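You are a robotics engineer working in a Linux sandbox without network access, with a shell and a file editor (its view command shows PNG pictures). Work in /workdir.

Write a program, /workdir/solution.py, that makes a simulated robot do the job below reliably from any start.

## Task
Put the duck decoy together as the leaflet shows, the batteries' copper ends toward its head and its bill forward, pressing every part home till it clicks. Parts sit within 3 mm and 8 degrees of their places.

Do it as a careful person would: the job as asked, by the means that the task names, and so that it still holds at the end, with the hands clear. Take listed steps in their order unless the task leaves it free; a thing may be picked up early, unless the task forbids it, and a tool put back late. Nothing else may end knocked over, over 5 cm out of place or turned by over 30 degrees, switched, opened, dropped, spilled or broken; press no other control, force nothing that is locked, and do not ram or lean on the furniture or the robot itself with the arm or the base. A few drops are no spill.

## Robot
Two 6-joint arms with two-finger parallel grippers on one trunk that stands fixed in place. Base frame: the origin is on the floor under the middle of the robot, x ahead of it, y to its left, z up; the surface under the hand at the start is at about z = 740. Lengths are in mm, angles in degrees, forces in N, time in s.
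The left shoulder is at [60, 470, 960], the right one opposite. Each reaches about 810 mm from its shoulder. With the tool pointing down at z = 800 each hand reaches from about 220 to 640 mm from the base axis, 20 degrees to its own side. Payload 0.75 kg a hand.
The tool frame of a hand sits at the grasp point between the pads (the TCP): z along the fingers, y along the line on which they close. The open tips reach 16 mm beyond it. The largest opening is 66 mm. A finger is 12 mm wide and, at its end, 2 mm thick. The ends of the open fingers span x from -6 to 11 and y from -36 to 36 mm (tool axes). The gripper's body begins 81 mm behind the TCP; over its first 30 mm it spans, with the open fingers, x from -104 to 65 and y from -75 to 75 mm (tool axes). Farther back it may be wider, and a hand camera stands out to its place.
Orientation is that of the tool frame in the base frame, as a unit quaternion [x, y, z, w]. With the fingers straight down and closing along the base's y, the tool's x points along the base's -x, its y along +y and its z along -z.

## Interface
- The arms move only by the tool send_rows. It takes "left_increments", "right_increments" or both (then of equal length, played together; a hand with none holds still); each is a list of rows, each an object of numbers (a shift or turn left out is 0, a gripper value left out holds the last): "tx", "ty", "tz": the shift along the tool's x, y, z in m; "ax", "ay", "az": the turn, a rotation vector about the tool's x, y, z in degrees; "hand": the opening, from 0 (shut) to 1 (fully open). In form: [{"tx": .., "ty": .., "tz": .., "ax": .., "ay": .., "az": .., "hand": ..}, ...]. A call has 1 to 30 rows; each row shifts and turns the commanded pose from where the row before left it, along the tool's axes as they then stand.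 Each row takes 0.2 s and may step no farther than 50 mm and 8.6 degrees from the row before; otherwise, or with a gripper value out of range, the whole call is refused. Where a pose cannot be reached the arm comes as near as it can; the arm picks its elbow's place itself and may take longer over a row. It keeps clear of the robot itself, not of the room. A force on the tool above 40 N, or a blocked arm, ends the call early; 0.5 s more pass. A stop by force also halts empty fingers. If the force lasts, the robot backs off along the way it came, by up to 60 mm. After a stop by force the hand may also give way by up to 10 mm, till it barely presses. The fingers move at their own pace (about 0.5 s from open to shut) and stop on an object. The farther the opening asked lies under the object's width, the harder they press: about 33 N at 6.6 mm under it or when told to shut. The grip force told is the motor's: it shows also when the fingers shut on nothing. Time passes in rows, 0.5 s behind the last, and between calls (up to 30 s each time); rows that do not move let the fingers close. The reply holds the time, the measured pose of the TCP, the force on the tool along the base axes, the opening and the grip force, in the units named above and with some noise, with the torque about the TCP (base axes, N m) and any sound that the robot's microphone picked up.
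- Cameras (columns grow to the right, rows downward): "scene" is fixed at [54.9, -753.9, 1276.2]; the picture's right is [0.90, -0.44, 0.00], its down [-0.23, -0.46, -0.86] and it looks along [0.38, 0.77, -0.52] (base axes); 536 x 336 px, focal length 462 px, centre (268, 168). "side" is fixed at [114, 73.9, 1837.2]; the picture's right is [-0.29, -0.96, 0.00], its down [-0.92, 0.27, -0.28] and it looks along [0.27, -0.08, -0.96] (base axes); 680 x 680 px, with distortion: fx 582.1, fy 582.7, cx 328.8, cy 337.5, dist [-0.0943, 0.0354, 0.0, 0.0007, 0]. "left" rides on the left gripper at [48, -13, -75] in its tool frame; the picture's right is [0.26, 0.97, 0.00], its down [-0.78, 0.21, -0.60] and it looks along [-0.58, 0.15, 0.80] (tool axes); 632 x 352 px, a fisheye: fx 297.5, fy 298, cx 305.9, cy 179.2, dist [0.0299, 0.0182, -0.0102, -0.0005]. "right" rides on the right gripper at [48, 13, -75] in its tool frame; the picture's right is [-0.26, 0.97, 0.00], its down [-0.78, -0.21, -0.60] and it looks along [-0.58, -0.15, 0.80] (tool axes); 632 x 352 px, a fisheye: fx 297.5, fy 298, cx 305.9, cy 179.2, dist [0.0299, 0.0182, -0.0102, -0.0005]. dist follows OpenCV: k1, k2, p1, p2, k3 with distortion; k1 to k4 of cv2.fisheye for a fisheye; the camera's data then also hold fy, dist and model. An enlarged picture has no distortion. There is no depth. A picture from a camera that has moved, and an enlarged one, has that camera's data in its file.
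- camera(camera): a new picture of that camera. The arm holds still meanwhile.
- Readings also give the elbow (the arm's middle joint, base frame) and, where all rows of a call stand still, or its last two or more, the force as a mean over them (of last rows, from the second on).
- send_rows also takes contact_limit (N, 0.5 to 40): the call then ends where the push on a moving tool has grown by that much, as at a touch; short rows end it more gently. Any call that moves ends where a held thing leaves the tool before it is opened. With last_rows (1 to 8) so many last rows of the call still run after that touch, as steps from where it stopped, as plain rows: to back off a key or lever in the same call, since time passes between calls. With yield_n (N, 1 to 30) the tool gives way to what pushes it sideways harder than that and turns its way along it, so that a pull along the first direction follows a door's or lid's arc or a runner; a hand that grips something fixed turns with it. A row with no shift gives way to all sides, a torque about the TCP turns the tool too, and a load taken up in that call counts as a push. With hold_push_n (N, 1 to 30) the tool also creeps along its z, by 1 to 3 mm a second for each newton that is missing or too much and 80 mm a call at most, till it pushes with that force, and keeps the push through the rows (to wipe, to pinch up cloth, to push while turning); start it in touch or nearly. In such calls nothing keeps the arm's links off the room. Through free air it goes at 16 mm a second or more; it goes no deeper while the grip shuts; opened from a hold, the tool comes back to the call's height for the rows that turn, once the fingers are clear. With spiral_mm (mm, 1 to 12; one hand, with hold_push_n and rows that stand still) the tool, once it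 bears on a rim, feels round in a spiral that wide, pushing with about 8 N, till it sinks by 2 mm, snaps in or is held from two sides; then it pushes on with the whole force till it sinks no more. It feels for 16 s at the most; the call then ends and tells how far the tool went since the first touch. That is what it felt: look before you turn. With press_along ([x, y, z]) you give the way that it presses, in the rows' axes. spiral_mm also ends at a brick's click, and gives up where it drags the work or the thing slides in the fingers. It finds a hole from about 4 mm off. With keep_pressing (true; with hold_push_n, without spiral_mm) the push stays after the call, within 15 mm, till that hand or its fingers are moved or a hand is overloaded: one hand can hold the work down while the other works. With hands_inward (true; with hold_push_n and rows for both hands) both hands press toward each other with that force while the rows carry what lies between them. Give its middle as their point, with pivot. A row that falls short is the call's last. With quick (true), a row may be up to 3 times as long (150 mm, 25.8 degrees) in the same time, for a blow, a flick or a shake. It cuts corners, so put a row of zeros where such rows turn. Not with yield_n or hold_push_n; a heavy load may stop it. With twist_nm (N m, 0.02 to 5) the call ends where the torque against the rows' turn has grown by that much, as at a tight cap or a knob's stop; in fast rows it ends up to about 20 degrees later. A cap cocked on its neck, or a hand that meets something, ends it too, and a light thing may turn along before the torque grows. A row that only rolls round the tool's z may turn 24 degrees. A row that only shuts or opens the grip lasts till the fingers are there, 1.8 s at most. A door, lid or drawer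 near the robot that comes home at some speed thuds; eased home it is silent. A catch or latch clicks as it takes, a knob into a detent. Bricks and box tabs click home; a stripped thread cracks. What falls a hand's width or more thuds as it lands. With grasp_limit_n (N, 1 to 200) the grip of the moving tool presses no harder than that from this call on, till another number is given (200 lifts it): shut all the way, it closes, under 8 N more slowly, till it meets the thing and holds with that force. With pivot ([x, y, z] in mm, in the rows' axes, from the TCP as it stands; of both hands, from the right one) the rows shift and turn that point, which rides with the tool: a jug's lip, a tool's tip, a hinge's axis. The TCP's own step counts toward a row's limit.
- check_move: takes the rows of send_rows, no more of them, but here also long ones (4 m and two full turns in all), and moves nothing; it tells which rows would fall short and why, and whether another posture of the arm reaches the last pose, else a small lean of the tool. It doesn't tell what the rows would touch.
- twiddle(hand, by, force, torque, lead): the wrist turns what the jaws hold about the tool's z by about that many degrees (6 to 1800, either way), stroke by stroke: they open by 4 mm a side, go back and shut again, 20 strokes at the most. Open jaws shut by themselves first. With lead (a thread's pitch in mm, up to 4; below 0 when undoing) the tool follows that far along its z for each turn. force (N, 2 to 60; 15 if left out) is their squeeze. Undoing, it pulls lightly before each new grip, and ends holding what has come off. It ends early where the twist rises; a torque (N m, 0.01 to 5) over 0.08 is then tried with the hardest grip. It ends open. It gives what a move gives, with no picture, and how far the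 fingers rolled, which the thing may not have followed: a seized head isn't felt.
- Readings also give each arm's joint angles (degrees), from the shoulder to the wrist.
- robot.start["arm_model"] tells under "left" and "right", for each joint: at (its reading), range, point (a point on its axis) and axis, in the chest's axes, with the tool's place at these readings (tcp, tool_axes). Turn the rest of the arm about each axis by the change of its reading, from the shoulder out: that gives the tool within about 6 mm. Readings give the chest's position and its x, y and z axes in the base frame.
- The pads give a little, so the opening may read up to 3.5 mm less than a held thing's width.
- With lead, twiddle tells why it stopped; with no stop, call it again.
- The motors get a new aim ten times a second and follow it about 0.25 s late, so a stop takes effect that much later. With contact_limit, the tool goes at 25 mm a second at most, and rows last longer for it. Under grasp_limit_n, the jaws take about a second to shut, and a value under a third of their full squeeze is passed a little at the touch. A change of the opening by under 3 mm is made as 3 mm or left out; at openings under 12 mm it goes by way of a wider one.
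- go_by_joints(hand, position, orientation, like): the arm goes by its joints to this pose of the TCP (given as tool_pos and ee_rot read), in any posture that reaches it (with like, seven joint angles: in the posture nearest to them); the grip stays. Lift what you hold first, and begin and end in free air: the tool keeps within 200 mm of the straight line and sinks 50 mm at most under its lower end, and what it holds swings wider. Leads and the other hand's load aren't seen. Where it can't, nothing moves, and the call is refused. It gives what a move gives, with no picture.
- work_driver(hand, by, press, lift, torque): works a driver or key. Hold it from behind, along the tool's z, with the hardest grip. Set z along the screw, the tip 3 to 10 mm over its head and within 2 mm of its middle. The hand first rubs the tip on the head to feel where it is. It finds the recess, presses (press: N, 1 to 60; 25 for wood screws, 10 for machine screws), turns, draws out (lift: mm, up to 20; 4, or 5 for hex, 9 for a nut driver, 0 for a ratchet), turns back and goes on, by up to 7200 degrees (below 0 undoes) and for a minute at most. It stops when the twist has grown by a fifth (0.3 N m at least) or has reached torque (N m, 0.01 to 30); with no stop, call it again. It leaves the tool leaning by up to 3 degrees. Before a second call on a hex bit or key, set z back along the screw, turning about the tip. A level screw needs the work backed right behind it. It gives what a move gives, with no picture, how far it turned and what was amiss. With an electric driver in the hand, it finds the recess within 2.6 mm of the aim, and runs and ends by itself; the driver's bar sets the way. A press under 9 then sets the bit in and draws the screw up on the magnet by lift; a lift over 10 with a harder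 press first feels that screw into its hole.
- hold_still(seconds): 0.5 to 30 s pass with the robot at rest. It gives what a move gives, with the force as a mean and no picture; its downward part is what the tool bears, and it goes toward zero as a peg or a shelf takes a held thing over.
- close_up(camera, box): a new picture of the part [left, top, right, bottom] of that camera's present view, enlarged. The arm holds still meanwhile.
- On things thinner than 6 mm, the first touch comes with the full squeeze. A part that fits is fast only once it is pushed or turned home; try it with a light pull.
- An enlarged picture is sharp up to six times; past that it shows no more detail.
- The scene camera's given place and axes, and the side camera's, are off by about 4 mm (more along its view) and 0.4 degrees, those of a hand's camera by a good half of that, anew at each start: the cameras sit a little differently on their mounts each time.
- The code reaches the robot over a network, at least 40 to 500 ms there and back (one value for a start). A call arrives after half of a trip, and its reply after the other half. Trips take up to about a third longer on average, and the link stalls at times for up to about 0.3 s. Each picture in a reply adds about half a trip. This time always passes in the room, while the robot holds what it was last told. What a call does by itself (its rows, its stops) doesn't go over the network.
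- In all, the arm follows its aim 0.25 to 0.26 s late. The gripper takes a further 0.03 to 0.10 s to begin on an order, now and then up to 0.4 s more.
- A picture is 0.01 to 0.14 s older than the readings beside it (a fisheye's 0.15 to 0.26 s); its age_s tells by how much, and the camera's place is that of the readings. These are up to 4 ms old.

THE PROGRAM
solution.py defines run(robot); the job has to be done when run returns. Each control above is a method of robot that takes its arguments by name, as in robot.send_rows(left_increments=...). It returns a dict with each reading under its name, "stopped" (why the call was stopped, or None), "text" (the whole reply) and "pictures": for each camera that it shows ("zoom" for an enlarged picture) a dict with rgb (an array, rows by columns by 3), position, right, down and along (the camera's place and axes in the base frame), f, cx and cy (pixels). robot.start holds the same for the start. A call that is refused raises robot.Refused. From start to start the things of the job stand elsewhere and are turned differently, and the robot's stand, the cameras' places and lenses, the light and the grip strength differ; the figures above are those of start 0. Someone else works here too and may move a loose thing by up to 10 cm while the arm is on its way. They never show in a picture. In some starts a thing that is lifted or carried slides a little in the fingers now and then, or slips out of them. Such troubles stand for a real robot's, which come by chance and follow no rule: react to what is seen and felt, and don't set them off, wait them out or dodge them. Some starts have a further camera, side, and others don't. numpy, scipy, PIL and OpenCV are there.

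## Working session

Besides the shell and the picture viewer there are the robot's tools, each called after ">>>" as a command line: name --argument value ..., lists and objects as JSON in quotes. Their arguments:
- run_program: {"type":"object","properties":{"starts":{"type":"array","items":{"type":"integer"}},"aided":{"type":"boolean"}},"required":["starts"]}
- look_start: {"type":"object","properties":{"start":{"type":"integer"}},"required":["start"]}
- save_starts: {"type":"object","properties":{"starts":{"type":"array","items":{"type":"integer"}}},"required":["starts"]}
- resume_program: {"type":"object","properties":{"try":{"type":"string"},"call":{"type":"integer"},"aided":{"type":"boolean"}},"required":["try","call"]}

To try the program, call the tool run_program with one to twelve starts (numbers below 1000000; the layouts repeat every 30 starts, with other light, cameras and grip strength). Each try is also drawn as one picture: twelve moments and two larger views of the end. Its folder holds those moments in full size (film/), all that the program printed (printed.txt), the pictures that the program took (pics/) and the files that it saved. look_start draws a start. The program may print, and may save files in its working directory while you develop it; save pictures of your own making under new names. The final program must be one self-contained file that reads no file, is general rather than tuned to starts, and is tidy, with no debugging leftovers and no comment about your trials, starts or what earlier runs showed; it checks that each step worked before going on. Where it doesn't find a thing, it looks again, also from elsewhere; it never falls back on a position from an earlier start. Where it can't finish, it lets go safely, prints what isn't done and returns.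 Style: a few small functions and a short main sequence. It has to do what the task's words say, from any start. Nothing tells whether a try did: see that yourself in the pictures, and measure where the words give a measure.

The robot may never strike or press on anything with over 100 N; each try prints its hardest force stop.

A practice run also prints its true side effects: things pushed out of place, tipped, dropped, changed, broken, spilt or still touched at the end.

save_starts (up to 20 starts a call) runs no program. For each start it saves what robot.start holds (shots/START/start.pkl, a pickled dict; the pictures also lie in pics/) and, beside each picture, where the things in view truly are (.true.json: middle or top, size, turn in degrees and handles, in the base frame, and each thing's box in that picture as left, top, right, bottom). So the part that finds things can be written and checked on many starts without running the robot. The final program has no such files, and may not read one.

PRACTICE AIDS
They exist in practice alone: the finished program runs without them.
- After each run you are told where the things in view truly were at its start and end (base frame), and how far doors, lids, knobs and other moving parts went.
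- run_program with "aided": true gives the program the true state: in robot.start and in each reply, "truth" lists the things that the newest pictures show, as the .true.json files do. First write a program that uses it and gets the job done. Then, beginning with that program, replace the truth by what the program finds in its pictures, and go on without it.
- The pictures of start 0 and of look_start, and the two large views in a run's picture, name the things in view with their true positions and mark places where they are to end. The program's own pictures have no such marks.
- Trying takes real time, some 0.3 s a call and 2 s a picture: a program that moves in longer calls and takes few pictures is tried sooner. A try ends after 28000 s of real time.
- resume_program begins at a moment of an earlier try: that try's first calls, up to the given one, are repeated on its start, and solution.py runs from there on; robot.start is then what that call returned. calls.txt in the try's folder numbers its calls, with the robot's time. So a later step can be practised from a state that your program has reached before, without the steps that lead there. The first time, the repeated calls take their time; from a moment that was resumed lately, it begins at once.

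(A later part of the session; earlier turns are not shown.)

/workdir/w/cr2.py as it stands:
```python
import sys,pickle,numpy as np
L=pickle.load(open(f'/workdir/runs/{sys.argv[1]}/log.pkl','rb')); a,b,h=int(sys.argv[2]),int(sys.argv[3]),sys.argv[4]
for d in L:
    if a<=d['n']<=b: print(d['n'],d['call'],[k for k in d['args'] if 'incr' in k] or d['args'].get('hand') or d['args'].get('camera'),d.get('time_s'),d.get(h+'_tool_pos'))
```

>>> run_program --starts '[130,137,143,144,145,146,147,148]'

```text
start 130: the program ran to its end; ended at 1238 s after 521 calls; force stops 0; side effects: none; picture: runs/050_start130/film.png
truly, at the start (base frame, mm): decoy battery middle [689.0, -205.0, 753.0], turned -32.0 degrees; decoy battery middle [432.0, -180.0, 753.0], turned -60.0 degrees; remote receiver middle [454.0, 217.0, 747.0], turned 111.0 degrees; battery hatch middle [480.0, 395.0, 752.0], turned -34.0 degrees; duck head middle [440.0, -69.0, 759.0], turned 89.0 degrees; decoy wing middle [316.0, 340.0, 759.0], turned 0.0 degrees; decoy wing middle [316.0, -150.0, 759.0], turned 180.0 degrees
truly, at the end (base frame, mm): decoy battery middle [411.0, 95.0, 849.0], turned 0.0 degrees; decoy battery middle [463.0, 95.0, 849.0], turned 1.0 degrees; remote receiver middle [366.0, 95.0, 844.0], turned 0.0 degrees; battery hatch middle [423.0, 95.0, 873.0], turned -180.0 degrees; duck head middle [554.0, 96.0, 892.0], turned 0.0 degrees; decoy wing middle [460.0, 277.0, 824.0], turned 0.0 degrees; decoy wing middle [460.0, -87.0, 824.0], turned 0.0 degrees; brown fuse middle [323.0, -515.0, 762.0], turned 0.0 degrees; yellow fuse middle [363.0, -515.0, 762.0], turned 0.0 degrees; green fuse middle [403.0, -515.0, 762.0], turned 0.0 degrees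; orange fuse middle [443.0, -515.0, 762.0], turned 0.0 degrees; scrap tray middle [423.0, 733.0, 755.0], turned -90.0 degrees; red fuse middle [483.0, -515.0, 762.0], turned 0.0 degrees; white fuse middle [523.0, -515.0, 762.0], turned 0.0 degrees; fuse block lid middle [550.0, -720.0, 767.0], turned -90.0 degrees
[]

start 137: the program ran to its end; ended at 1276 s after 597 calls; force stops 0; side effects: none; picture: runs/050_start137/film.png
truly, at the start (base frame, mm): decoy battery middle [467.0, -271.0, 753.0], turned 16.0 degrees; decoy battery middle [432.0, -332.0, 753.0], turned 177.0 degrees; remote receiver middle [649.0, 206.0, 747.0], turned -144.0 degrees; battery hatch middle [511.0, 45.0, 752.0], turned -3.0 degrees; duck head middle [577.0, -412.0, 763.0], turned 65.0 degrees; decoy wing middle [316.0, 140.0, 759.0], turned 0.0 degrees; decoy wing middle [316.0, -350.0, 759.0], turned 180.0 degrees
truly, at the end (base frame, mm): decoy battery middle [411.0, -105.0, 849.0], turned 0.0 degrees; decoy battery middle [463.0, -105.0, 849.0], turned 0.0 degrees; remote receiver middle [366.0, -105.0, 844.0], turned 180.0 degrees; battery hatch middle [423.0, -105.0, 873.0], turned 0.0 degrees; duck head middle [554.0, -104.0, 892.0], turned 2.0 degrees; decoy wing middle [460.0, 77.0, 824.0], turned 0.0 degrees; decoy wing middle [460.0, -287.0, 824.0], turned 0.0 degrees; brown fuse middle [323.0, -715.0, 762.0], turned 0.0 degrees; yellow fuse middle [363.0, -715.0, 762.0], turned 0.0 degrees; green fuse middle [403.0, -715.0, 762.0], turned 0.0 degrees; scrap tray middle [423.0, 533.0, 755.0], turned -90.0 degrees; orange fuse middle [443.0, -715.0, 762.0], turned 0.0 degrees; red fuse middle [483.0, -715.0, 762.0], turned 0.0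 degrees; white fuse middle [523.0, -715.0, 762.0], turned 0.0 degrees
[]

start 143: the program ran to its end; ended at 1310 s after 515 calls; force stops 0; side effects: none; picture: runs/050_start143/film.png
truly, at the start (base frame, mm): decoy battery middle [432.0, -103.0, 753.0], turned 114.0 degrees; decoy battery middle [721.0, -197.0, 753.0], turned -153.0 degrees; remote receiver middle [500.0, 302.0, 747.0], turned 27.0 degrees; battery hatch middle [690.0, 477.0, 752.0], turned -103.0 degrees; duck head middle [444.0, -269.0, 759.0], turned -21.0 degrees; decoy wing middle [316.0, 340.0, 759.0], turned 0.0 degrees; decoy wing middle [316.0, -150.0, 759.0], turned -180.0 degrees; brown fuse middle [323.0, -515.0, 762.0], turned 0.0 degrees; yellow fuse middle [363.0, -515.0, 762.0], turned 0.0 degrees
truly, at the end (base frame, mm): decoy battery middle [412.0, 95.0, 849.0], turned 0.0 degrees; decoy battery middle [463.0, 95.0, 849.0], turned 0.0 degrees; remote receiver middle [366.0, 95.0, 844.0], turned -180.0 degrees; battery hatch middle [423.0, 95.0, 873.0], turned 180.0 degrees; duck head middle [555.0, 96.0, 891.0], turned -1.0 degrees; decoy wing middle [460.0, 277.0, 824.0], turned 0.0 degrees; decoy wing middle [460.0, -87.0, 824.0], turned 0.0 degrees; brown fuse middle [323.0, -515.0, 762.0], turned 0.0 degrees; yellow fuse middle [363.0, -515.0, 762.0], turned 0.0 degrees; green fuse middle [403.0, -515.0, 762.0], turned 0.0 degrees; orange fuse middle [443.0, -515.0, 762.0], turned 0.0 degrees; scrap tray middle [423.0, 733.0, 755.0], turned -90.0 degrees; red fuse middle [483.0, -515.0, 762.0], turned 0.0 degrees; white fuse middle [523.0, -515.0, 762.0], turned 0.0 degrees; fuse block lid middle [550.0, -720.0, 767.0], turned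 -90.0 degrees
[]

start 144: the program ran to its end; ended at 1942 s after 748 calls; force stops 0; side effects: none; picture: runs/050_start144/film.png
truly, at the start (base frame, mm): decoy battery middle [612.0, -112.0, 753.0], turned -60.0 degrees; decoy battery middle [477.0, -223.0, 753.0], turned 47.0 degrees; remote receiver middle [394.0, 397.0, 747.0], turned -91.0 degrees; battery hatch middle [491.0, 283.0, 752.0], turned -155.0 degrees; duck head middle [684.0, -238.0, 759.0], turned -177.0 degrees; decoy wing middle [316.0, 340.0, 759.0], turned 0.0 degrees; decoy wing middle [316.0, -150.0, 759.0], turned 180.0 degrees; brown fuse middle [323.0, -515.0, 762.0], turned 0.0 degrees; yellow fuse middle [363.0, -515.0, 762.0], turned 0.0 degrees; green fuse middle [403.0, -515.0, 762.0], turned 0.0 degrees; fuse block lid middle [550.0, -720.0, 767.0], turned -90.0 degrees; orange fuse middle [443.0, -515.0, 762.0], turned 0.0 degrees; red fuse middle [483.0, -515.0, 762.0], turned 0.0 degrees; white fuse middle [523.0, -515.0, 762.0], turned 0.0 degrees; blue fuse middle [563.0, -515.0, 762.0], turned 0.0 degrees; fuse block leaflet middle [735.0, -720.0, 873.0], turned -90.0 degrees
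truly, at the end (base frame, mm): decoy battery middle [463.0, 95.0, 849.0], turned 0.0 degrees; decoy battery middle [411.0, 95.0, 849.0], turned 0.0 degrees; remote receiver middle [583.0, 77.0, 747.0], turned -26.0 degrees; battery hatch middle [491.0, 283.0, 752.0], turned -155.0 degrees; duck head middle [684.0, -238.0, 759.0], turned -177.0 degrees; decoy wing middle [316.0, 340.0, 759.0], turned 0.0 degrees; decoy wing middle [316.0, -150.0, 759.0], turned 180.0 degrees; brown fuse middle [323.0, -515.0, 762.0], turned 0.0 degrees; yellow fuse middle [363.0, -515.0, 762.0], turned 0.0 degrees; green fuse middle [403.0, -515.0, 762.0], turned 0.0 degrees; orange fuse middle [443.0, -515.0, 762.0], turned 0.0 degrees; scrap tray middle [423.0, 733.0, 755.0], turned -90.0 degrees; red fuse middle [483.0, -515.0, 762.0], turned 0.0 degrees; white fuse middle [523.0, -515.0, 762.0], turned 0.0 degrees; fuse block lid middle [550.0, -720.0, 767.0], turned -90.0 degrees; blue fuse middle [563.0, -515.0, 762.0], turned 0.0 degrees
['receiver', 'hatch', 'head', 'wing', 'wing']

start 145: the program ran to its end; ended at 1475 s after 616 calls; force stops 0; side effects: none; picture: runs/050_start145/film.png
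truly, at the start (base frame, mm): decoy battery middle [578.0, -368.0, 753.0], turned 77.0 degrees; decoy battery middle [429.0, -329.0, 753.0], turned 165.0 degrees; remote receiver middle [679.0, 262.0, 747.0], turned 139.0 degrees; battery hatch middle [397.0, 160.0, 752.0], turned -106.0 degrees; duck head middle [389.0, -183.0, 759.0], turned 45.0 degrees; decoy wing middle [266.0, 240.0, 759.0], turned 0.0 degrees; decoy wing middle [266.0, -250.0, 759.0], turned 180.0 degrees; duck decoy leaflet middle [668.0, -58.0, 873.0], turned -91.0 degrees
truly, at the end (base frame, mm): decoy battery middle [413.0, -5.0, 849.0], turned -1.0 degrees; decoy battery middle [361.0, -5.0, 849.0], turned 0.0 degrees; remote receiver middle [316.0, -5.0, 844.0], turned -179.0 degrees; battery hatch middle [373.0, -5.0, 873.0], turned 180.0 degrees; duck head middle [503.0, -6.0, 893.0], turned 0.0 degrees; decoy wing middle [410.0, 177.0, 824.0], turned 0.0 degrees; decoy wing middle [410.0, -187.0, 824.0], turned 0.0 degrees; brown fuse middle [273.0, -615.0, 762.0], turned 0.0 degrees; yellow fuse middle [313.0, -615.0, 762.0], turned 0.0 degrees; green fuse middle [353.0, -615.0, 762.0], turned 0.0 degrees; orange fuse middle [393.0, -615.0, 762.0], turned 0.0 degrees; red fuse middle [433.0, -615.0, 762.0], turned 0.0 degrees; scrap tray middle [373.0, 633.0, 755.0], turned -90.0 degrees; white fuse middle [473.0, -615.0, 762.0], turned 0.0 degrees; blue fuse middle [513.0, -615.0, 762.0], turned 0.0 degrees; fuse block lid middle [500.0, -820.0, 767.0], turned -90.0 degrees
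[]

start 146: the program ran to its end; ended at 1173 s after 514 calls; force stops 0; side effects: none; picture: runs/050_start146/film.png
truly, at the start (base frame, mm): decoy battery middle [446.0, -203.0, 753.0], turned -1.0 degrees; decoy battery middle [366.0, -177.0, 753.0], turned 126.0 degrees; remote receiver middle [519.0, 359.0, 747.0], turned 126.0 degrees; battery hatch middle [426.0, 342.0, 752.0], turned 78.0 degrees; duck head middle [407.0, -6.0, 759.0], turned -88.0 degrees; decoy wing middle [266.0, 390.0, 759.0], turned 0.0 degrees; decoy wing middle [266.0, -100.0, 759.0], turned 180.0 degrees; duck decoy leaflet middle [665.0, 128.0, 873.0], turned -90.0 degrees; green fuse middle [353.0, -465.0, 762.0], turned 0.0 degrees; yellow fuse middle [313.0, -465.0, 762.0], turned 0.0 degrees; orange fuse middle [393.0, -465.0, 762.0], turned 0.0 degrees; brown fuse middle [273.0, -465.0, 762.0], turned 0.0 degrees; red fuse middle [433.0, -465.0, 762.0], turned 0.0 degrees; white fuse middle [473.0, -465.0, 762.0], turned 0.0 degrees
truly, at the end (base frame, mm): decoy battery middle [361.0, 145.0, 849.0], turned -1.0 degrees; decoy battery middle [413.0, 145.0, 849.0], turned 0.0 degrees; remote receiver middle [316.0, 145.0, 844.0], turned 0.0 degrees; battery hatch middle [373.0, 145.0, 873.0], turned 0.0 degrees; duck head middle [505.0, 145.0, 891.0], turned 0.0 degrees; decoy wing middle [410.0, 327.0, 824.0], turned 0.0 degrees; decoy wing middle [410.0, -37.0, 824.0], turned 0.0 degrees; brown fuse middle [273.0, -465.0, 762.0], turned 0.0 degrees; yellow fuse middle [313.0, -465.0, 762.0], turned 0.0 degrees; green fuse middle [353.0, -465.0, 762.0], turned 0.0 degrees; orange fuse middle [393.0, -465.0, 762.0], turned 0.0 degrees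; red fuse middle [433.0, -465.0, 762.0], turned 0.0 degrees; scrap tray middle [373.0, 783.0, 755.0], turned -90.0 degrees; fuse block lid middle [500.0, -670.0, 767.0], turned -90.0 degrees; white fuse middle [473.0, -465.0, 762.0], turned 0.0 degrees; blue fuse middle [513.0, -465.0, 762.0], turned 0.0 degrees
[]

start 147: the program ran to its end; ended at 1404 s after 581 calls; force stops 0; side effects: none; picture: runs/050_start147/film.png
truly, at the start (base frame, mm): decoy battery middle [380.0, -97.0, 753.0], turned 99.0 degrees; decoy battery middle [357.0, -323.0, 753.0], turned -51.0 degrees; remote receiver middle [507.0, 291.0, 747.0], turned 2.0 degrees; battery hatch middle [441.0, 181.0, 752.0], turned 145.0 degrees; duck head middle [410.0, -200.0, 759.0], turned 21.0 degrees; decoy wing middle [266.0, 290.0, 759.0], turned 0.0 degrees; decoy wing middle [266.0, -200.0, 759.0], turned -180.0 degrees; duck decoy leaflet middle [669.0, 24.0, 873.0], turned -90.0 degrees
truly, at the end (base frame, mm): decoy battery middle [361.0, 45.0, 849.0], turned 1.0 degrees; decoy battery middle [413.0, 45.0, 849.0], turned 1.0 degrees; remote receiver middle [316.0, 45.0, 844.0], turned -180.0 degrees; battery hatch middle [373.0, 45.0, 873.0], turned 1.0 degrees; duck head middle [504.0, 46.0, 891.0], turned 0.0 degrees; decoy wing middle [410.0, 227.0, 824.0], turned 0.0 degrees; decoy wing middle [410.0, -137.0, 824.0], turned 0.0 degrees; brown fuse middle [273.0, -565.0, 762.0], turned 0.0 degrees; yellow fuse middle [313.0, -565.0, 762.0], turned 0.0 degrees; green fuse middle [353.0, -565.0, 762.0], turned 0.0 degrees; orange fuse middle [393.0, -565.0, 762.0], turned 0.0 degrees; scrap tray middle [373.0, 683.0, 755.0], turned -90.0 degrees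; red fuse middle [433.0, -565.0, 762.0], turned 0.0 degrees; white fuse middle [473.0, -565.0, 762.0], turned 0.0 degrees; blue fuse middle [513.0, -565.0, 762.0], turned 0.0 degrees; fuse block lid middle [500.0, -770.0, 767.0], turned -90.0 degrees
[]

start 148: the program ran to its end; ended at 1221 s after 569 calls; force stops 1, the hardest at 40 N; side effects: none; picture: runs/050_start148/film.png
truly, at the start (base frame, mm): decoy battery middle [477.0, -49.0, 753.0], turned 89.0 degrees; decoy battery middle [621.0, 10.0, 753.0], turned 132.0 degrees; remote receiver middle [565.0, 272.0, 747.0], turned 76.0 degrees; battery hatch middle [459.0, 574.0, 752.0], turned 35.0 degrees; duck head middle [439.0, 39.0, 759.0], turned 177.0 degrees; decoy wing middle [316.0, 440.0, 759.0], turned 0.0 degrees; decoy wing middle [316.0, -50.0, 759.0], turned 180.0 degrees; duck decoy leaflet middle [710.0, 293.0, 873.0], turned -89.0 degrees; brown fuse middle [323.0, -415.0, 762.0], turned 0.0 degrees; yellow fuse middle [363.0, -415.0, 762.0], turned 0.0 degrees; green fuse middle [403.0, -415.0, 762.0], turned 0.0 degrees; orange fuse middle [443.0, -415.0, 762.0], turned 0.0 degrees; red fuse middle [483.0, -415.0, 762.0], turned 0.0 degrees; white fuse middle [523.0, -415.0, 762.0], turned 0.0 degrees
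truly, at the end (base frame, mm): decoy battery middle [463.0, 195.0, 849.0], turned -1.0 degrees; decoy battery middle [411.0, 195.0, 849.0], turned 0.0 degrees; remote receiver middle [366.0, 195.0, 844.0], turned 0.0 degrees; battery hatch middle [423.0, 195.0, 873.0], turned 180.0 degrees; duck head middle [554.0, 196.0, 893.0], turned -2.0 degrees; decoy wing middle [460.0, 377.0, 824.0], turned 0.0 degrees; decoy wing middle [460.0, 13.0, 824.0], turned 0.0 degrees; brown fuse middle [323.0, -415.0, 762.0], turned 0.0 degrees; yellow fuse middle [363.0, -415.0, 762.0], turned 0.0 degrees; green fuse middle [403.0, -415.0, 762.0], turned 0.0 degrees; orange fuse middle [443.0, -415.0, 762.0], turned 0.0 degrees; fuse block lid middle [550.0, -620.0, 767.0], turned -90.0 degrees; scrap tray middle [423.0, 833.0, 755.0], turned -90.0 degrees; red fuse middle [483.0, -415.0, 762.0], turned 0.0 degrees
[]
```

```bash
cd /workdir; python3 w/sm.py 050 2>&1 | cut -c1-200 | head -70; awk '/STATE s2/{f=1} f' runs/050_start144/dev.txt | grep -v "settle\|survey\|  duck " | cut -c1-200 | head -90
```

```text
050_start130  | s0:85 TR50 HL26 I snap>  | s1:140 TR50 HL26 I snap>8  | s2:198 TL26 HR25 HL26 I snap>14  | s3:272 TL47 I poke snap>14  | s4:317 TR35 HL41 I poke snap>20  | s5:392 TL15 I f snap>14  | s
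050_start137  | s0:93 TR26 I snap>  | s1:130 TR26 I snap>  | s2:162 TL25 [178 left arm : held thing left tool; comma] V185 TL25 [192 receiver is not as it was seen before] TL25 HR26 I snap> f  | s3:24
050_start143  | s0:86 TR26 HL26 I snap>  | s1:142 TR50 HL26 I snap>8  | s2:196 TL26 HR14 HL26 I f snap>14  | s3:269 TL47 I f poke snap>20  | s4:318 TR35 HL41 I poke snap>20  | s5:397 TL15 I f snap>20 
050_start144  | s0:105 TR50 HL26 I snap> pop None 158 poke snap>8  | s1:172 TR50 [179 battery is not where it should be] V183 TR50 HL26 thud stop199 [200 right arm : held thing left tool; comm] V207 T
050_start145  | s0:94 TR26 I snap>8  | s1:131 TR26 [141 right arm : held thing left tool; comm] V148 TR26 I snap>14  | s2:184 TL26 HR25 HL26 HR14 HL26 I f poke snap>8  | s3:313 TL47 [326 left arm : he
050_start146  | s0:88 TR26 HL26 I snap>  | s1:143 TR50 HL26 I snap>8  | s2:200 TL26 HR14 HL26 I snap>8  | s3:272 TL47 I poke snap>14  | s4:318 TR35 HL41 I poke snap>20  | s5:395 TL15 I f snap>20  | s6
050_start147  | s0:94 TR26 HL26 I snap>8  | s1:150 TR26 I snap>8  | s2:189 TL25 HR26 HL14 HR26 I poke [288 receiver is not as it was seen before] TL26 I poke [324 receiver is not as it was seen before
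050_start148  | s0:99 TR26 [107 battery is not as it was seen before] TL26 [114 battery is not where it should be] V120 TR50 HL26 I snap>  | s1:180 TL26 HR26 HL26 I snap>8  | s2:252 TL26 HR25 HL26 HR2
267 STATE s2 call 267 time 678.5 real 737
268 receiver 35  L26[-0. -0. -1.] R25[-0.  1.  0.] L26[ 0.8 -0.3 -0.6] L26[-0.3  0.  -1. ] [396.6 395.1 745.1]
272   look receiver [-0.3 -0.2  1.6 -2.1  0.1  0.2] 0.97 150
276   at grasp [ 3.1 -1.9  0.3 -0.  -0.2 -0.1] [-2.   0.9  1.2]
277   width 24.8 26 [ 4.6 -2.7  0.3 -0.  -0.5 -0. ] [-1.7  0.7  4.2] True
279   in hand [ 1.1  1.5  1.1  0.1 -0.6  0.1] 0.95 58 slid False
280 receiver 38 held R25[0.1 1.  0.2] L26[ 0.8 -0.5 -0.4] L26[-0.5  0.  -0.9] [ 382.7 -110.2  944. ]
282       ** thud stopped in row 30 (left hand): the held thing left the tool; the comma []
283 the left arm was stopped: stopped in row 30 (left hand): the held thing left the tool; the commanded pose is now the measured one
285      opened [0. 0. 0.]
286      back [ 1.   1.9 -7.7]
314   blob receiver [ 167.8  -15.8 -112. ] 0.85 0.74 34
317     near [ 160.6  -18.7 -118.2 -110.9   24.6  110.3] 0.89 0.81 135
321     near [ 160.7  -20.5 -120.6 -112.2   27.   111.6] 1.00 0.98 146
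321 no hand can take the receiver from where it seems to lie
331   blob receiver [ 167.9   -7.8 -112. ] 0.86 0.66 14
334     near [ 160.3  -18.7 -116.7 -114.1   30.7  111.7] 0.92 0.89 149
337     near [ 160.5  -19.  -118.8 -110.9   25.6  111.2] 1.00 0.98 139
337 no hand can take the receiver from where it seems to lie
341   blob receiver [ 159.9   -7.7 -112. ] 0.88 0.76 32
344     near [ 160.1  -19.7 -119.3 -110.8   25.   111. ] 0.99 0.97 145
344 no hand can take the receiver from where it seems to lie
351   blob receiver [ 171.8  -15.9 -112. ] 0.81 0.62 16
354     near [ 160.3  -20.  -120.  -111.9   26.4  111.4] 0.99 0.97 145
354 no hand can take the receiver from where it seems to lie
358   blob receiver [ 167.9  -11.8 -112. ] 0.83 0.70 30
361     near [ 160.5  -20.2 -120.8 -112.4   27.2  111.6] 1.00 0.98 151
361 no hand can take the receiver from where it seems to lie
371   blob receiver [ 171.8  -15.9 -112. ] 0.92 0.75 13
374     near [ 160.6  -20.5 -120.5 -112.1   26.7  111.5] 1.00 0.98 145
374 no hand can take the receiver from where it seems to lie
378   blob receiver [ 167.8  -15.8 -112. ] 0.84 0.75 32
381     near [ 160.2  -18.9 -118.6 -110.3   25.7  111.1] 0.99 0.96 139
381 no hand can take the receiver from where it seems to lie
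385   blob receiver [ 167.8  -15.8 -112. ] 0.95 0.86 22
389     near [ 158.9  -18.1 -117.8 -110.9   28.9  112.9] 0.83 0.74 116
389 no hand can take the receiver from where it seems to lie
393   blob receiver [ 167.9  -11.8 -112. ] 0.94 0.86 34
396     near [ 159.4  -18.9 -119.1 -109.9   27.8  112.9] 0.76 0.58 66
399   blob receiver [ 152.     0.4 -112. ] 0.83 0.73 18
402     near [ 160.4  -19.3 -117.9 -109.8   19.8  108. ] 0.91 0.85 144
405     near [ 160.2  -20.  -120.2 -111.9   26.4  111.4] 1.00 0.98 144
405 no hand can take the receiver from where it seems to lie
409   blob receiver [ 159.9   -7.7 -112. ] 0.94 0.86 36
412     near [ 160.3  -19.8 -120.6 -112.1   26.4  111.5] 1.00 0.98 149
412 no hand can take the receiver from where it seems to lie
431   blob receiver [ 167.8  -15.8 -112. ] 1.00 0.86 15
434     near [ 160.7  -20.6 -120.5 -112.3   27.   111.5] 0.99 0.97 148
434 no hand can take the receiver from where it seems to lie
444   blob receiver [ 171.8  -15.9 -112. ] 0.90 0.78 20
447     near [ 160.4  -19.  -118.6 -110.3   25.3  110.9] 0.96 0.93 137
450     near [ 160.5  -20.  -120.2 -112.2   26.8  111.5] 0.99 0.98 150
450 no hand can take the receiver from where it seems to lie
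454   blob receiver [ 124.7 -303.4 -112. ] 0.76 0.63 42
459     near [ 128.  -298.5 -119.3   70.7   68.3  -67.8] 0.45 0.38 125
467   blob receiver [ 171.8  -15.9 -112. ] 0.81 0.73 21
470     near [ 160.5  -19.7 -119.1 -114.6   21.6  107.6] 0.79 0.67 139
473     near [ 160.   -19.9 -119.2 -111.4   25.6  111.2] 1.00 0.98 144
473 no hand can take the receiver from where it seems to lie
477   blob receiver [ 159.9   -7.7 -112. ] 0.90 0.79 30
480     near [ 159.3  -18.6 -118.6   23.2   88.7  -20.5] 0.78 0.58 59
483     near [ 160.3  -19.4 -118.8 -117.9   30.6  109. ] 0.87 0.83 149
483 no hand can take the receiver from where it seems to lie
487   blob receiver [ 159.9   -7.7 -112. ] 0.89 0.80 36
490     near [ 160.5  -20.1 -120.8 -112.5   27.6  111.6] 1.00 0.98 152
490 no hand can take the receiver from where it seems to lie
494   blob receiver [ 156.    -3.7 -112. ] 0.91 0.83 33
497     near [ 159.2  -18.  -117.8 -111.2   28.5  112.5] 0.78 0.67 95
497 no hand can take the receiver from where it seems to lie
501   blob receiver [ 167.9  -11.8 -112. ] 0.96 0.85 23
504     near [ 160.8  -20.7 -120.6 -112.3   27.1  111.6] 0.99 0.98 148
504 no hand can take the receiver from where it seems to lie
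508    label turned [ 0.5  0.  -0.1  0. ] 0.95
508   blob receiver [ 167.9  -11.8 -112. ] 0.86 0.76 22
511     near [ 159.7  -18.9 -117.6 -109.    19.8  108.1] 0.90 0.85 146
514     near [ 160.2  -19.8 -120.5 -112.1   27.   111.5] 1.00 0.98 150
514 no hand can take the receiver from where it seems to lie
518    label turned [ 0.5  0.  -0.1  0. ] 1.00
518   blob receiver [ 159.9   -7.7 -112. ] 1.00 0.92 26
521     near [ 161.2  -16.6 -114.  -110.4   17.1  105.7] 0.94 0.90 145
524     near [ 159.7  -19.5 -118.6 -110.6   24.5  110.8] 0.95 0.92 140
524 no hand can take the receiver from where it seems to lie
531   blob receiver [ 171.8  -15.9 -112. ] 0.76 0.59 21
534     near [ 160.1  -18.8 -118.3 -110.1   24.7  110.5] 0.93 0.87 135
537     near [ 159.7  -19.4 -118.6 -110.5   25.2  111. ] 1.00 0.98 138
537 no hand can take the receiver from where it seems to lie
541    label turned [ 0.5  0.  -0.1  0. ] 0.95
541   blob receiver [ 167.9  -11.8 -112. ] 0.83 0.72 24
544     near [ 160.1  -19.7 -120.2 -112.3   28.   111.8] 0.89 0.74 149
544 no hand can take the receiver from where it seems to lie
```

View /workdir/runs/050_start144/film.png

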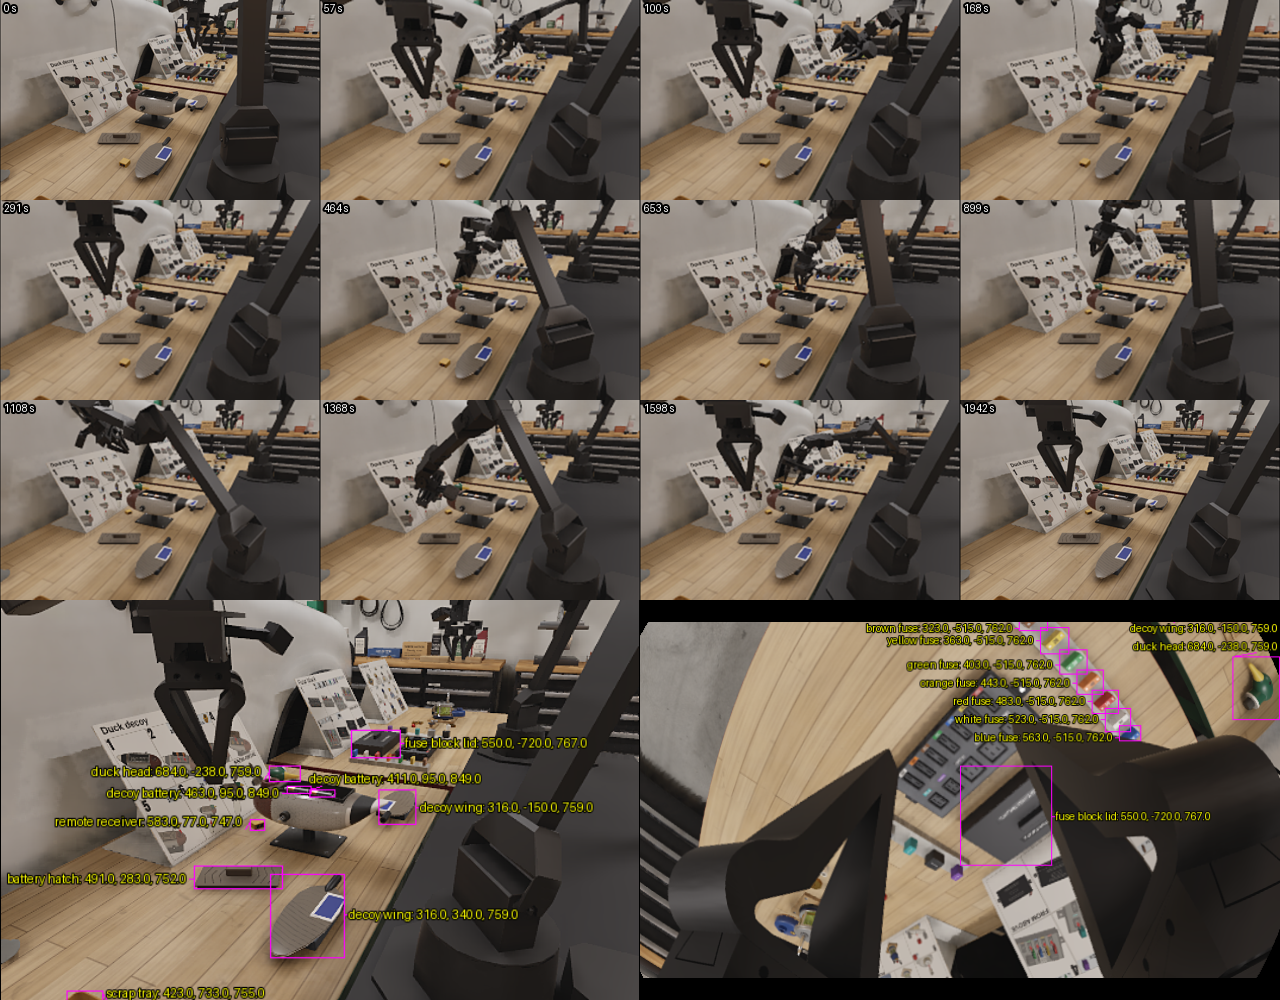

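```bash
cd /workdir; cat src/g_plan.py src/c_models.py; python3 w/cr2.py 050_start144 277 286 left; grep -n "leaflet\|^... duck" runs/050_start144/dev.txt | head
```

```text
# ---------------------------------------------------------------- planning: which hand takes a part how

BACK = 60  # the hand comes at a part, and leaves it, from this far along its fingers
Step = namedtuple("Step", "cost arm grasp place")
NO_STEP, COST = Step(np.inf, None, None, None), attrgetter("cost")
LEANS = [shift(z=12) @ turn(x=angle) @ shift(z=-13) for angle in (-12, 12)]
HANDOVER = 13  # the cost of changing hands


def seat_of(bench, part):
    return part.seat._replace(pose=bench.duck @ part.seat.pose, out=bench.duck[:3, :3] @ part.seat.out)


def strain(spare, room):
    """The cost of coming near the joints' limits and near things."""
    return max(12 - spare, 0) ** 2 / 16 + 12 / room - 1.5 if spare > 2 and room > .5 else np.inf


def step_at(bench, part, arm, grasp, place, slack=0.):
    """The cheapest way, among the part's twins, to take or leave it at a place with this grasp."""
    T = place.pose @ part.twins @ grasp.tool
    away = shift(*place.out * place.clear) @ T if place.clear else T @ shift(z=-BACK)
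    ways = np.array([T @ shift(z=-back) for back in np.linspace(0, BACK, 5)] + [away])
    spare, best = arm.spare(ways).min(0) + 2 * slack, NO_STEP
    for k in np.flatnonzero(T[:, 2, 2] < .3):
        room = 8
        for q, share in zip(arm.joints(ways[:, k]) if spare[k] > 2 else [], (1, 1, 2, 2, 2, 2)):
            if strain(spare[k], room) < best.cost:
                free = bench.room(arm.points(q, grasp.width + PLAY), part, limit=8 * share)
                room = min(room, free / share + slack)
        if strain(spare[k], room) < best.cost:
            room = bench.room(carry(away[k] @ inv(grasp.tool), part.shape.skin()), part, limit=room)
        if strain(spare[k], room) < best.cost:
            best = Step(strain(spare[k], room), arm, grasp, place._replace(pose=place.pose @ part.twins[k]))
    return best


def taking(bench, part, arm, grasp, slack):
    """The step that takes the part up with this grasp; where there is no room for it, the hand leans to a side."""
    step = step_at(bench, part, arm, grasp, part.place, slack)
    if step.cost > 8 and not part.place.mouth:
        leaning = [grasp._replace(tool=grasp.tool @ lean, lean=lean) for lean in LEANS]
        other = min((step_at(bench, part, arm, g, part.place, slack) for g in leaning), key=COST)
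        step = min(step, other._replace(cost=other.cost + 8), key=COST)
    return step


def between_hands(first, second):
    """How near two hands come to each other while one takes a part over from the other, with these grasps."""
    room = 8 * (first.tool[:3, 2] @ second.tool[:3, 2] < .2)
    for back, play in ((0, 0), (0, PLAY), (8, PLAY), (20, PLAY), (BACK, PLAY)):
        for stays, goes in ((first, second), (second, first)):
            if room > 2:
                points = carry(goes.tool @ shift(z=-back), hand_points(goes.width + play))
                room = hand_shape(stays.width).distance(stays.tool, points, room)
    return room


def beside(part, hold, taker, grasp):
    """The step, as yet without a place, by which a hand takes the part with a twin of this grasp next to a hold."""
    options = [grasp._replace(tool=twin @ grasp.tool) for twin in part.twins]
    return min((Step(strain(99, between_hands(hold, g) - 1.5), taker, g, None) for g in options), key=COST)


def meeting(bench, part, giver, hold, step, spots):
    """The same step at the best of these poses in the air: easy to reach, low, and safe to drop it from."""
    hands = [(arm, g.tool @ shift(z=-back)) for arm, g in ((giver, hold), step[1:3]) for back in (0, BACK)]
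    spare = np.min([arm.spare(spots @ T) for arm, T in hands], axis=0)
    middles = spots[:, :3] @ np.r_[part.shape.middle, 1]
    aside = np.minimum(abs(middles[:, 1] - bench.duck[1, 3]), 150)
    liked = np.argsort(middles[:, 2] / 11 - aside / 15 + 30 * bench.hazard(middles) - np.minimum(spare, 22))
    for k in liked[spare[liked] > 8][:12]:
        postures = [(arm, arm.joints(spots[k] @ T)) for arm, T in hands]
        forearms = {arm: arm.body(q, 0)[:1] for arm, q in postures}
        points = carry(spots[k], part.shape.skin())
        if all(bench.room(np.r_[arm.points(q, WIDEST), points], part, besides=forearms[bench.other(arm)]) >= 30
               for arm, q in postures):
            return step._replace(cost=step.cost + strain(spare[k], 8), place=Place(spots[k]))
    return NO_STEP


def air_spots(bench, part, count=6000):
    """Poses of the part in the air between the two shoulders."""
    spots = np.tile(np.eye(4), (count, 1, 1))
    spots[:, :3, :3] = Rotation.from_quat(bench.random.normal(size=(count, 4))).as_matrix()
    spots[:, :3, 3] = bench.random.uniform([340, -180, RIM - 30], [520, 180, RIM + 240], (count, 3))
    return spots @ shift(*-part.shape.middle)


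def hold_of(arm):
    return Grasp(inv(arm.held[1]), round(arm.width + 1), arm.held[0].firm)


def plan(bench, part, slack=0.):
    """The steps that bring the part to its seat: taking it unless it is held, changing hands, and fitting it.

    They are the cheapest way through a graph of the hands' grasps, from node n (lying) to n + 1 (fitted). A change of
    hands is worked out only when that way uses it. The more has gone wrong with the part, the more the grasps vary.
    """
    held = [(arm, hold_of(arm)) for arm in bench.arms if arm.held]
    hands, seat, spots = list(product(bench.arms, part.grasps)) + held, seat_of(bench, part), air_spots(bench, part)
    n, steps, sides = len(hands), {}, np.array([arm.side for arm, _ in hands])
    costs = np.pad(np.where(sides[:, None] != sides, HANDOVER + 2., np.inf), (0, 2), constant_values=np.inf)
    for k, (arm, grasp) in enumerate(hands):
        steps[n, k] = NO_STEP if held else taking(bench, part, arm, grasp, slack)
        leeway = max(slack, k >= n - len(held))
        steps[k, n + 1] = step_at(bench, part, arm, grasp, seat, leeway) if grasp.firm else NO_STEP
        costs[n, k], costs[k, n + 1] = steps[n, k].cost + 1, steps[k, n + 1].cost + 1
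    risks = np.r_[[grasp.risk for _, grasp in hands] + bench.random.uniform(0, 3 * part.misses, n), 0, 0]
    while True:
        graph = csgraph_from_dense(costs + risks, np.inf)
        before = dijkstra(graph, indices=n - len(held), return_predecessors=True)[1]
        chain = [n + 1]
        while before[chain[0]] >= 0:
            chain.insert(0, before[chain[0]])
        links = list(zip(chain, chain[1:]))
        vague = [link for link in links if not steps.get(link, NO_STEP).place]
        if not vague:
            bench.cost = dijkstra(graph, indices=n - len(held))[-1]  #dev
            return [steps[link] for link in links]
        a, b = vague[0]
        if (a, b) in steps:
            found = {b: meeting(bench, part, *hands[a], steps[a, b], spots)}
        else:
            found = {b: beside(part, hands[a][1], *hands[b]) for b in np.flatnonzero(sides != sides[a])}
        for b, step in found.items():
            steps[a, b], costs[a, b] = step, step.cost + HANDOVER + (step.place is None)


# ---------------------------------------------------------------- what the things look like

# A tint is the change of colour from outside an edge to inside it; the shorter it is, the more any change counts.
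LIGHT, DARK, RED, ANY = (.58, .58, .58), (-.58, -.58, -.58), (.8, -.5, -.3), (0, 0, 0)
COPPER, YELLOW, GREEN, BLUE = (.8, -.2, -.6), (.45, .35, -.8), (-.75, .65, .1), (-.6, -.6, .5)
PAPER, GLOSSY_GREEN, MOSTLY_DARK = (-.6, -.1, .8), (-.45, .39, .06), (-.15, -.15, -.15)
RIM, TABLE = 866, -126  # the height of the bay's rim over the floor, and the table's top in the duck's frame


@lru_cache(None)
def finger_shape(width):
    """The fingers at this opening, in the tool frame."""
    w = width / 2
    finger = np.vstack([rect((-2.8, 7.4), (w, w + 1), 16), rect((-16.7, 15.8), (w + 3, w + 19.4), -25),
                        rect((-26, 28), (w + 3, w + 27), -50), rect((-26, 28), (w + 3, w + 27), -70)])
    return Shape([Solid(finger), Solid(finger * [1, -1, 1])])


@lru_cache(None)
def hand_shape(width):
    """The fingers with their rail, the cameras and the wrist."""
    return Shape(finger_shape(width).solids + [Solid(box(*sides)) for sides in (
        ((-20, 20), (-75, 75), (-92, -70)), ((52, 65), (-26, 26), (-95, -78)),
        ((-110, -45), (-25, 25), (-130, -84)), ((-38, 25), (-28, 28), (-230, -92)))])


@lru_cache(None)
def hand_points(width):
    """Points on the hand, close together on the fingers' ends."""
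    fine, fingers = finger_shape(width).skin(4.), finger_shape(width).skin(7.)
    return np.vstack([fine[fine[:, 2] > -28], fingers[fingers[:, 2] <= -28], hand_shape(width).skin(14.)])


FOREARM = Shape([Solid(rod(2, (0, 0, 0), (-20, 320), 44))])


def duck_shape():
    """The body, from the middle of the bay's rim, x toward the breast."""
    ribs = [(-156, 4, -6, -14), (-120, 32, -5, -45), (-74, 51, -4, -80), (-30, 59, -4, -92), (30, 61, -4, -96),
            (74, 56, -4, -93), (110, 43, -8, -84), (135, 24, -20, -68), (146, 4, -38, -48)]
    hull = np.vstack([ring(0, (x, 0, (top + low) / 2), wide, (top - low) / 2, 12) for x, wide, top, low in ribs])
    x, y = hull[:, 0], hull[:, 1]
    flank = np.vstack([hull[(abs(x) <= 74) & (y > 31)], box((-74, 74), (31, 34), (-80, 0))])
    solids = [Solid(flank), Solid(flank * [1, -1, 1]), Solid(hull[x <= -74]), Solid(hull[x >= 74]),
              Solid(box((71, 74), (-34, 34), (-35, 0))), Solid(box((-74, -71), (-34, 34), (-35, 0))),
              Solid(box((-74, 74), (-34, 34), (-90, -36))), Solid(rod(2, (107, 0, 0), (-20, .4), 18.2)),
              Solid(box((-62, 92), (-52, 52), (TABLE, TABLE + 6)))]
    for side in (1, -1):
        solids += [Solid(rod(1, (37.2, 0, -41.8), (side * 56, side * 71.8), 9.9), DARK),
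                   Solid(rod(1, (37.2, 0, -41.8), (side * 71, side * 88.8), 3.9), ANY)]
    lines = [(rect((-71, 71), (-31, 31), 0), DARK), (ring(2, (107, 0, .4), 11.2), DARK),
             (ring(2, (107, 0, 1.8), 18.3), ANY), (rect((66.3, 70.3), (-9, 9), -7), LIGHT),
             (rect((-41.9, -37.9), (-9, 9), -7), LIGHT), (rect((-66.7, -46.9), (-15.9, 15.9), -23.6), LIGHT),
             (rect((-19, -4.6), (19.8, 22.6), -33.3), LIGHT), (rect((-27.6, 3.9), (-5.7, 5.7), -30), LIGHT),
             (rect((24.3, 55.9), (-5.7, 5.7), -30), LIGHT), (rect((47.8, 62.2), (19.8, 22.6), -33.3), RED),
             (rect((53.6, 56.4), (14, 28.4), -33.3), RED)]
    lines += [(rect((-58, -55.6), (y - .8, y + .8), -33.1), LIGHT) for y in (-7.5, -2.5, 2.5, 7.5)]
    return Shape(solids, lines)


def head_shape():
    """From the middle of the collar's underside, x toward the bill."""
    ball = np.vstack([ring(0, (np.sin(a), 0, 0), np.cos(a), n=24) for a in np.radians(range(-84, 85, 12))])
    bill = [ring(0, (26, 0, 39.4), 12.3, 11.1), ring(0, (70.8, 0, 28.1), 4.4, 3.9), ring(0, (73.8, 0, 27.6), 2.1)]
    return Shape([Solid(ball * [31.1, 20.6, 22.6] + [6.4, 0, 40.2], GLOSSY_GREEN), Solid(np.vstack(bill), YELLOW),
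                  Solid(np.r_[ring(2, (0, 0, 5), 17.5), ring(2, (0, 0, 32), 14.1)], GLOSSY_GREEN),
                  Solid(rod(2, (0, 0, 0), (0, 5), 18.3), LIGHT),
                  Solid(np.r_[rod(2, (0, 0, 0), (-14, 0), 10.9), ring(2, (0, 0, -16), 8.9)], DARK)],
                 [(ring(1, (18, y, 47), 3), DARK) for y in (-18.2, 18.2)])


def hatch_shape():
    """From the middle of the plate's underside."""
    chevron = np.array([(-.8, 28, 3.7), (8.1, 0, 3.7), (-.8, -28, 3.7), (.8, -28, 3.7), (9.7, 0, 3.7), (.8, 28, 3.7)])
    return Shape([Solid(box((-75, 75), (-35, 35), (0, 2.9))), Solid(box((-70, 70), (-30, 30), (-7, 0))),
                  Solid(box((-23.5, 23.5), (-6, 6), (3, 18)))],
                 [(rect((-75, 75), (-35, 35), 3), ANY), (rect((-23.4, 23.4), (-5.7, 5.7), 18.2), ANY),
                  (rect((-70, 70), (-30, 30), -7), ANY), (rect((-68, 68), (-28, 28), -7), DARK)]
                 + [((chevron + [x, 0, 0]) * [end, 1, 1], DARK) for x in (28, 42, 56) for end in (1, -1)])


def wing_shape():
    """From the hub's mouth, y toward the tip, z out of the brown side."""
    outline = [(8.4, 34), (29.4, 47), (40.4, 73), (41.4, 119), (35.4, 166), (21.4, 199), (7.4, 215), (-.6, 219),
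               (-8.6, 217), (-14.6, 211), (-29.6, 184), (-39.6, 145), (-42.6, 95), (-36.6, 58), (-8.6, 34)]
    return Shape([Solid(np.r_[rod(1, (0, 0, 0), (0, 42.4), 7.8), ring(1, (0, 52, 0), 3)], DARK),
                  Solid([(x, y, z) for x, y in outline for z in (-1.7, 1.5)], ANY)],
                 [(rect((-37.3, -8.8), (58.7, 115.7), 1.7), BLUE), (ring(1, (0, 0, 0), 4.35), DARK)])


DUCK, HEAD, HATCH, WING = duck_shape(), head_shape(), hatch_shape(), wing_shape()
BATTERY = Shape([Solid(np.r_[rod(0, (0, 0, 0), (-24.4, 7), 12.9), ring(0, (-25, 0, 0), 12.3)], MOSTLY_DARK),
                 Solid(np.r_[rod(0, (0, 0, 0), (7, 22.9), 12.9), ring(0, (23.5, 0, 0), 12.3)], COPPER)],
                [(ring(0, (-25.1, 0, 0), 10), LIGHT), (ring(0, (24.8, 0, 0), 3.5), ANY)])
CASE = Shape([Solid(box((-6.8, 6.8), (-12.8, 12.8), (-12, 12)), YELLOW)])
RECEIVER = Shape(CASE.solids, [(rect((-4, 4), (-9, 9), 12.5), DARK)])
LEAFLET = Shape([Solid(np.r_[rect((0, 193), (-210, 210), 0), rect((135, 139), (-210, 210), 265)])],
                [(np.array([(0, -210, 1), (0, 210, 1), (135, 210, 265), (135, -210, 265)]) + [-.5, 0, .3], PAPER)])
# To keep clear of, in the duck's frame: the receiver's socket, the block, the wings' pads, the wall, the neighbours.
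FIXTURES = Shape([Solid(box(*sides)) for sides in (
    ((115, 164), (-153, -104), (TABLE, TABLE + 22)), ((420, 450), (-2000, 2000), (TABLE, 600)),
    ((-400, 450), (495, 2000), (TABLE, TABLE + 50)), ((-400, 450), (-2000, -560), (TABLE, TABLE + 50)))]
    + [Solid(box(x, np.multiply(y, side), z)) for side in (1, -1) for x, y, z in (
        ((-66.7, -46.9), (13.4, 15.9), (-36, -23.6)), ((-141, -71), (198, 305), (TABLE, TABLE + 17)),
        ((145, 450), (600, 2000), (TABLE, 145)))])
# The robot's own stand, in the base frame.
STAND = Shape([Solid(box((-400, 185), (-640, 640), (700, 838)))]
              + [Solid(rod(2, (60, y, 0), (838, 1000), 85)) for y in (-470, 470)])
277 send_rows ['left_increments'] 704.2 [399.6, 400.1, 762.3]
278 send_rows ['left_increments'] 707.1 [399.6, 402.4, 823.0]
279 close_up left None None
280 hold_still None 709.4 [401.0, 402.3, 824.4]
281 go_by_joints left 714.5 [402.5, 402.2, 825.7]
282 send_rows ['left_increments'] 724.5 [576.4, 106.1, 932.5]
283 go_by_joints left 725.6 [576.4, 106.4, 932.3]
284 hold_still None 727.0 [576.3, 106.4, 932.3]
285 send_rows ['left_increments'] 728.5 [576.3, 106.4, 932.3]
286 send_rows ['left_increments'] 730.3 [571.3, 110.5, 937.0]
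20: 70 duck [421.8  93.2 864.5   0.    0.   -0.6] 1.4784252416805543 [-0.8 -0.1  0.5  0.8  1.3 -3.4 -0.6 -1.7 -1.1  0.2 -0.  -0. ] [ 1.2  0.2  0.  -1.7 -1.  -1.2  1.9 -1.   1.6 -0.1  0.1  0. ]
21: 74   leaflet [ 210.9   -2.  -126.     0.    -0.     0.1] 1.00 119
22: 79   leaflet [ 208.8   -1.6 -125.4    0.1    0.1   -0.1] 0.71 262
```

```bash
cd /workdir; cat w/off.py; ls -t w/*.py | head -30; python3 w/slips.py 048 049 050 2>&1 | cut -c1-220 | tail -30; nproc
```

```text
"""offline: plan from saved states and walk the carries"""
import sys,glob,pickle,time,importlib,builtins,numpy as np
def load(name):
    m=importlib.import_module(name); m.print=lambda *a,**k:None; return m
def bench_of(C,run,k):
    D=pickle.load(open(f'{run}/s{k}.pkl','rb')); V=pickle.load(open(f'{run}/views.pkl','rb'))
    b=C.Bench.__new__(C.Bench); b.parts=C.all_parts(); b.duck,b.leaflet=D['duck'],D['leaflet']; b.random=np.random.default_rng(k); b.arms=[]
    for name,d in zip(('right','left'),D['arms']):
        a=C.Arm.__new__(C.Arm); a.name=name; a.side=1 if name=='right' else -1; a.shoulder=np.array([60,-470*a.side,960.]); a.error=d['error']; a.held=None; a.width=66.
        a.read=np.array([-35,-20,105,0,95,0.])-a.error[:6]; a.mount=next(v['mount'] for v in V['views'] if v['arm']==name); b.arms.append(a)
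    for p,d in zip(b.parts,D['parts']):
        p.__dict__.update(d); p.place=p.place and C.Place(*p.place)
    return b
def put(a,q): a.read=q-a.error[:6]
def walk(C,b,part):
    steps=C.plan(b,part) or C.plan(b,part,1)
    if not steps: return
    b.first=b.cost
    arm,g,pl=steps[0][1:]; arm.held=(part,C.inv(g.tool)); arm.width=g.width-1; part.place=None
    put(arm,arm.joints(pl.pose@g.tool@C.shift(z=-C.BACK)))
    for _ in range(4):
        part.firm=g.firm; steps=C.plan(b,part) or C.plan(b,part,1)
        if not steps: print('no plan'); return
        s=steps[0]; last=len(steps)==1
        goal=arm.joints(C.over(arm,s.place,s.place.clear) if last else s.place.pose@C.inv(arm.held[1]))
        yield arm,goal,last
        if last: return
        arm.held=None; put(arm,np.array([-35,-20,105,0,95,0.]))
        arm,g=s.arm,s.grasp; arm.held=(part,C.inv(g.tool)); arm.width=g.width-1; put(arm,arm.joints(s.place.pose@g.tool))
w/core.py
w/e50.py
w/cr2.py
w/creep.py
w/gs.py
w/bc.py
w/e27.py
w/coreB.py
w/t42.py
w/e26.py
w/e25.py
w/coreA.py
w/off.py
w/t43.py
w/e24.py
w/e23.py
w/cp.py
w/final_046.py
w/t41.py
w/e22.py
w/hy.py
w/e21.py
w/e20.py
w/rw.py
w/hp.py
w/e19.py
w/t40.py
w/slips.py
w/e18.py
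w/e17.py
048_start133 244 receiver right row 21 / 30 v 14 at [399. -94. 838.] z [ 0.   0.1 -1. ] -> [ -3. -29. -85.]
048_start133 341 hatch left row 16 / 30 v 45 at [503. 319. 845.] z [ 0.1 -0.1 -1. ] -> [  14.   11. -102.]
049_start130 319 receiver left row 7 / 7 v 52 at [368.  96. 880.] z [-0.3  0.  -1. ] -> [  4.   1. -31.]
050_start137 177 receiver left row 6 / 10 v 55 at [636. 205. 800.] z [ 0.3 -0.1 -0.9] -> [  2.  13. -52.]
050_start144 199 battery right row 9 / 30 v 29 at [390. -54. 888.] z [-0.4  0.9 -0.2] -> [  40. -136. -138.]
050_start144 282 receiver left row 30 / 30 v 116 at [576. 106. 932.] z [ 0.4 -0.4 -0.8] -> False
050_start145 140 battery right row 11 / 11 v 43 at [ 425. -329.  820.] z [ 0.1  0.  -1. ] -> [  2.  -5. -65.]
050_start145 325 hatch left row 10 / 10 v 42 at [380. 161. 828.] z [ 0.3 -0.  -1. ] -> [ 10.  -2. -84.]
2
```

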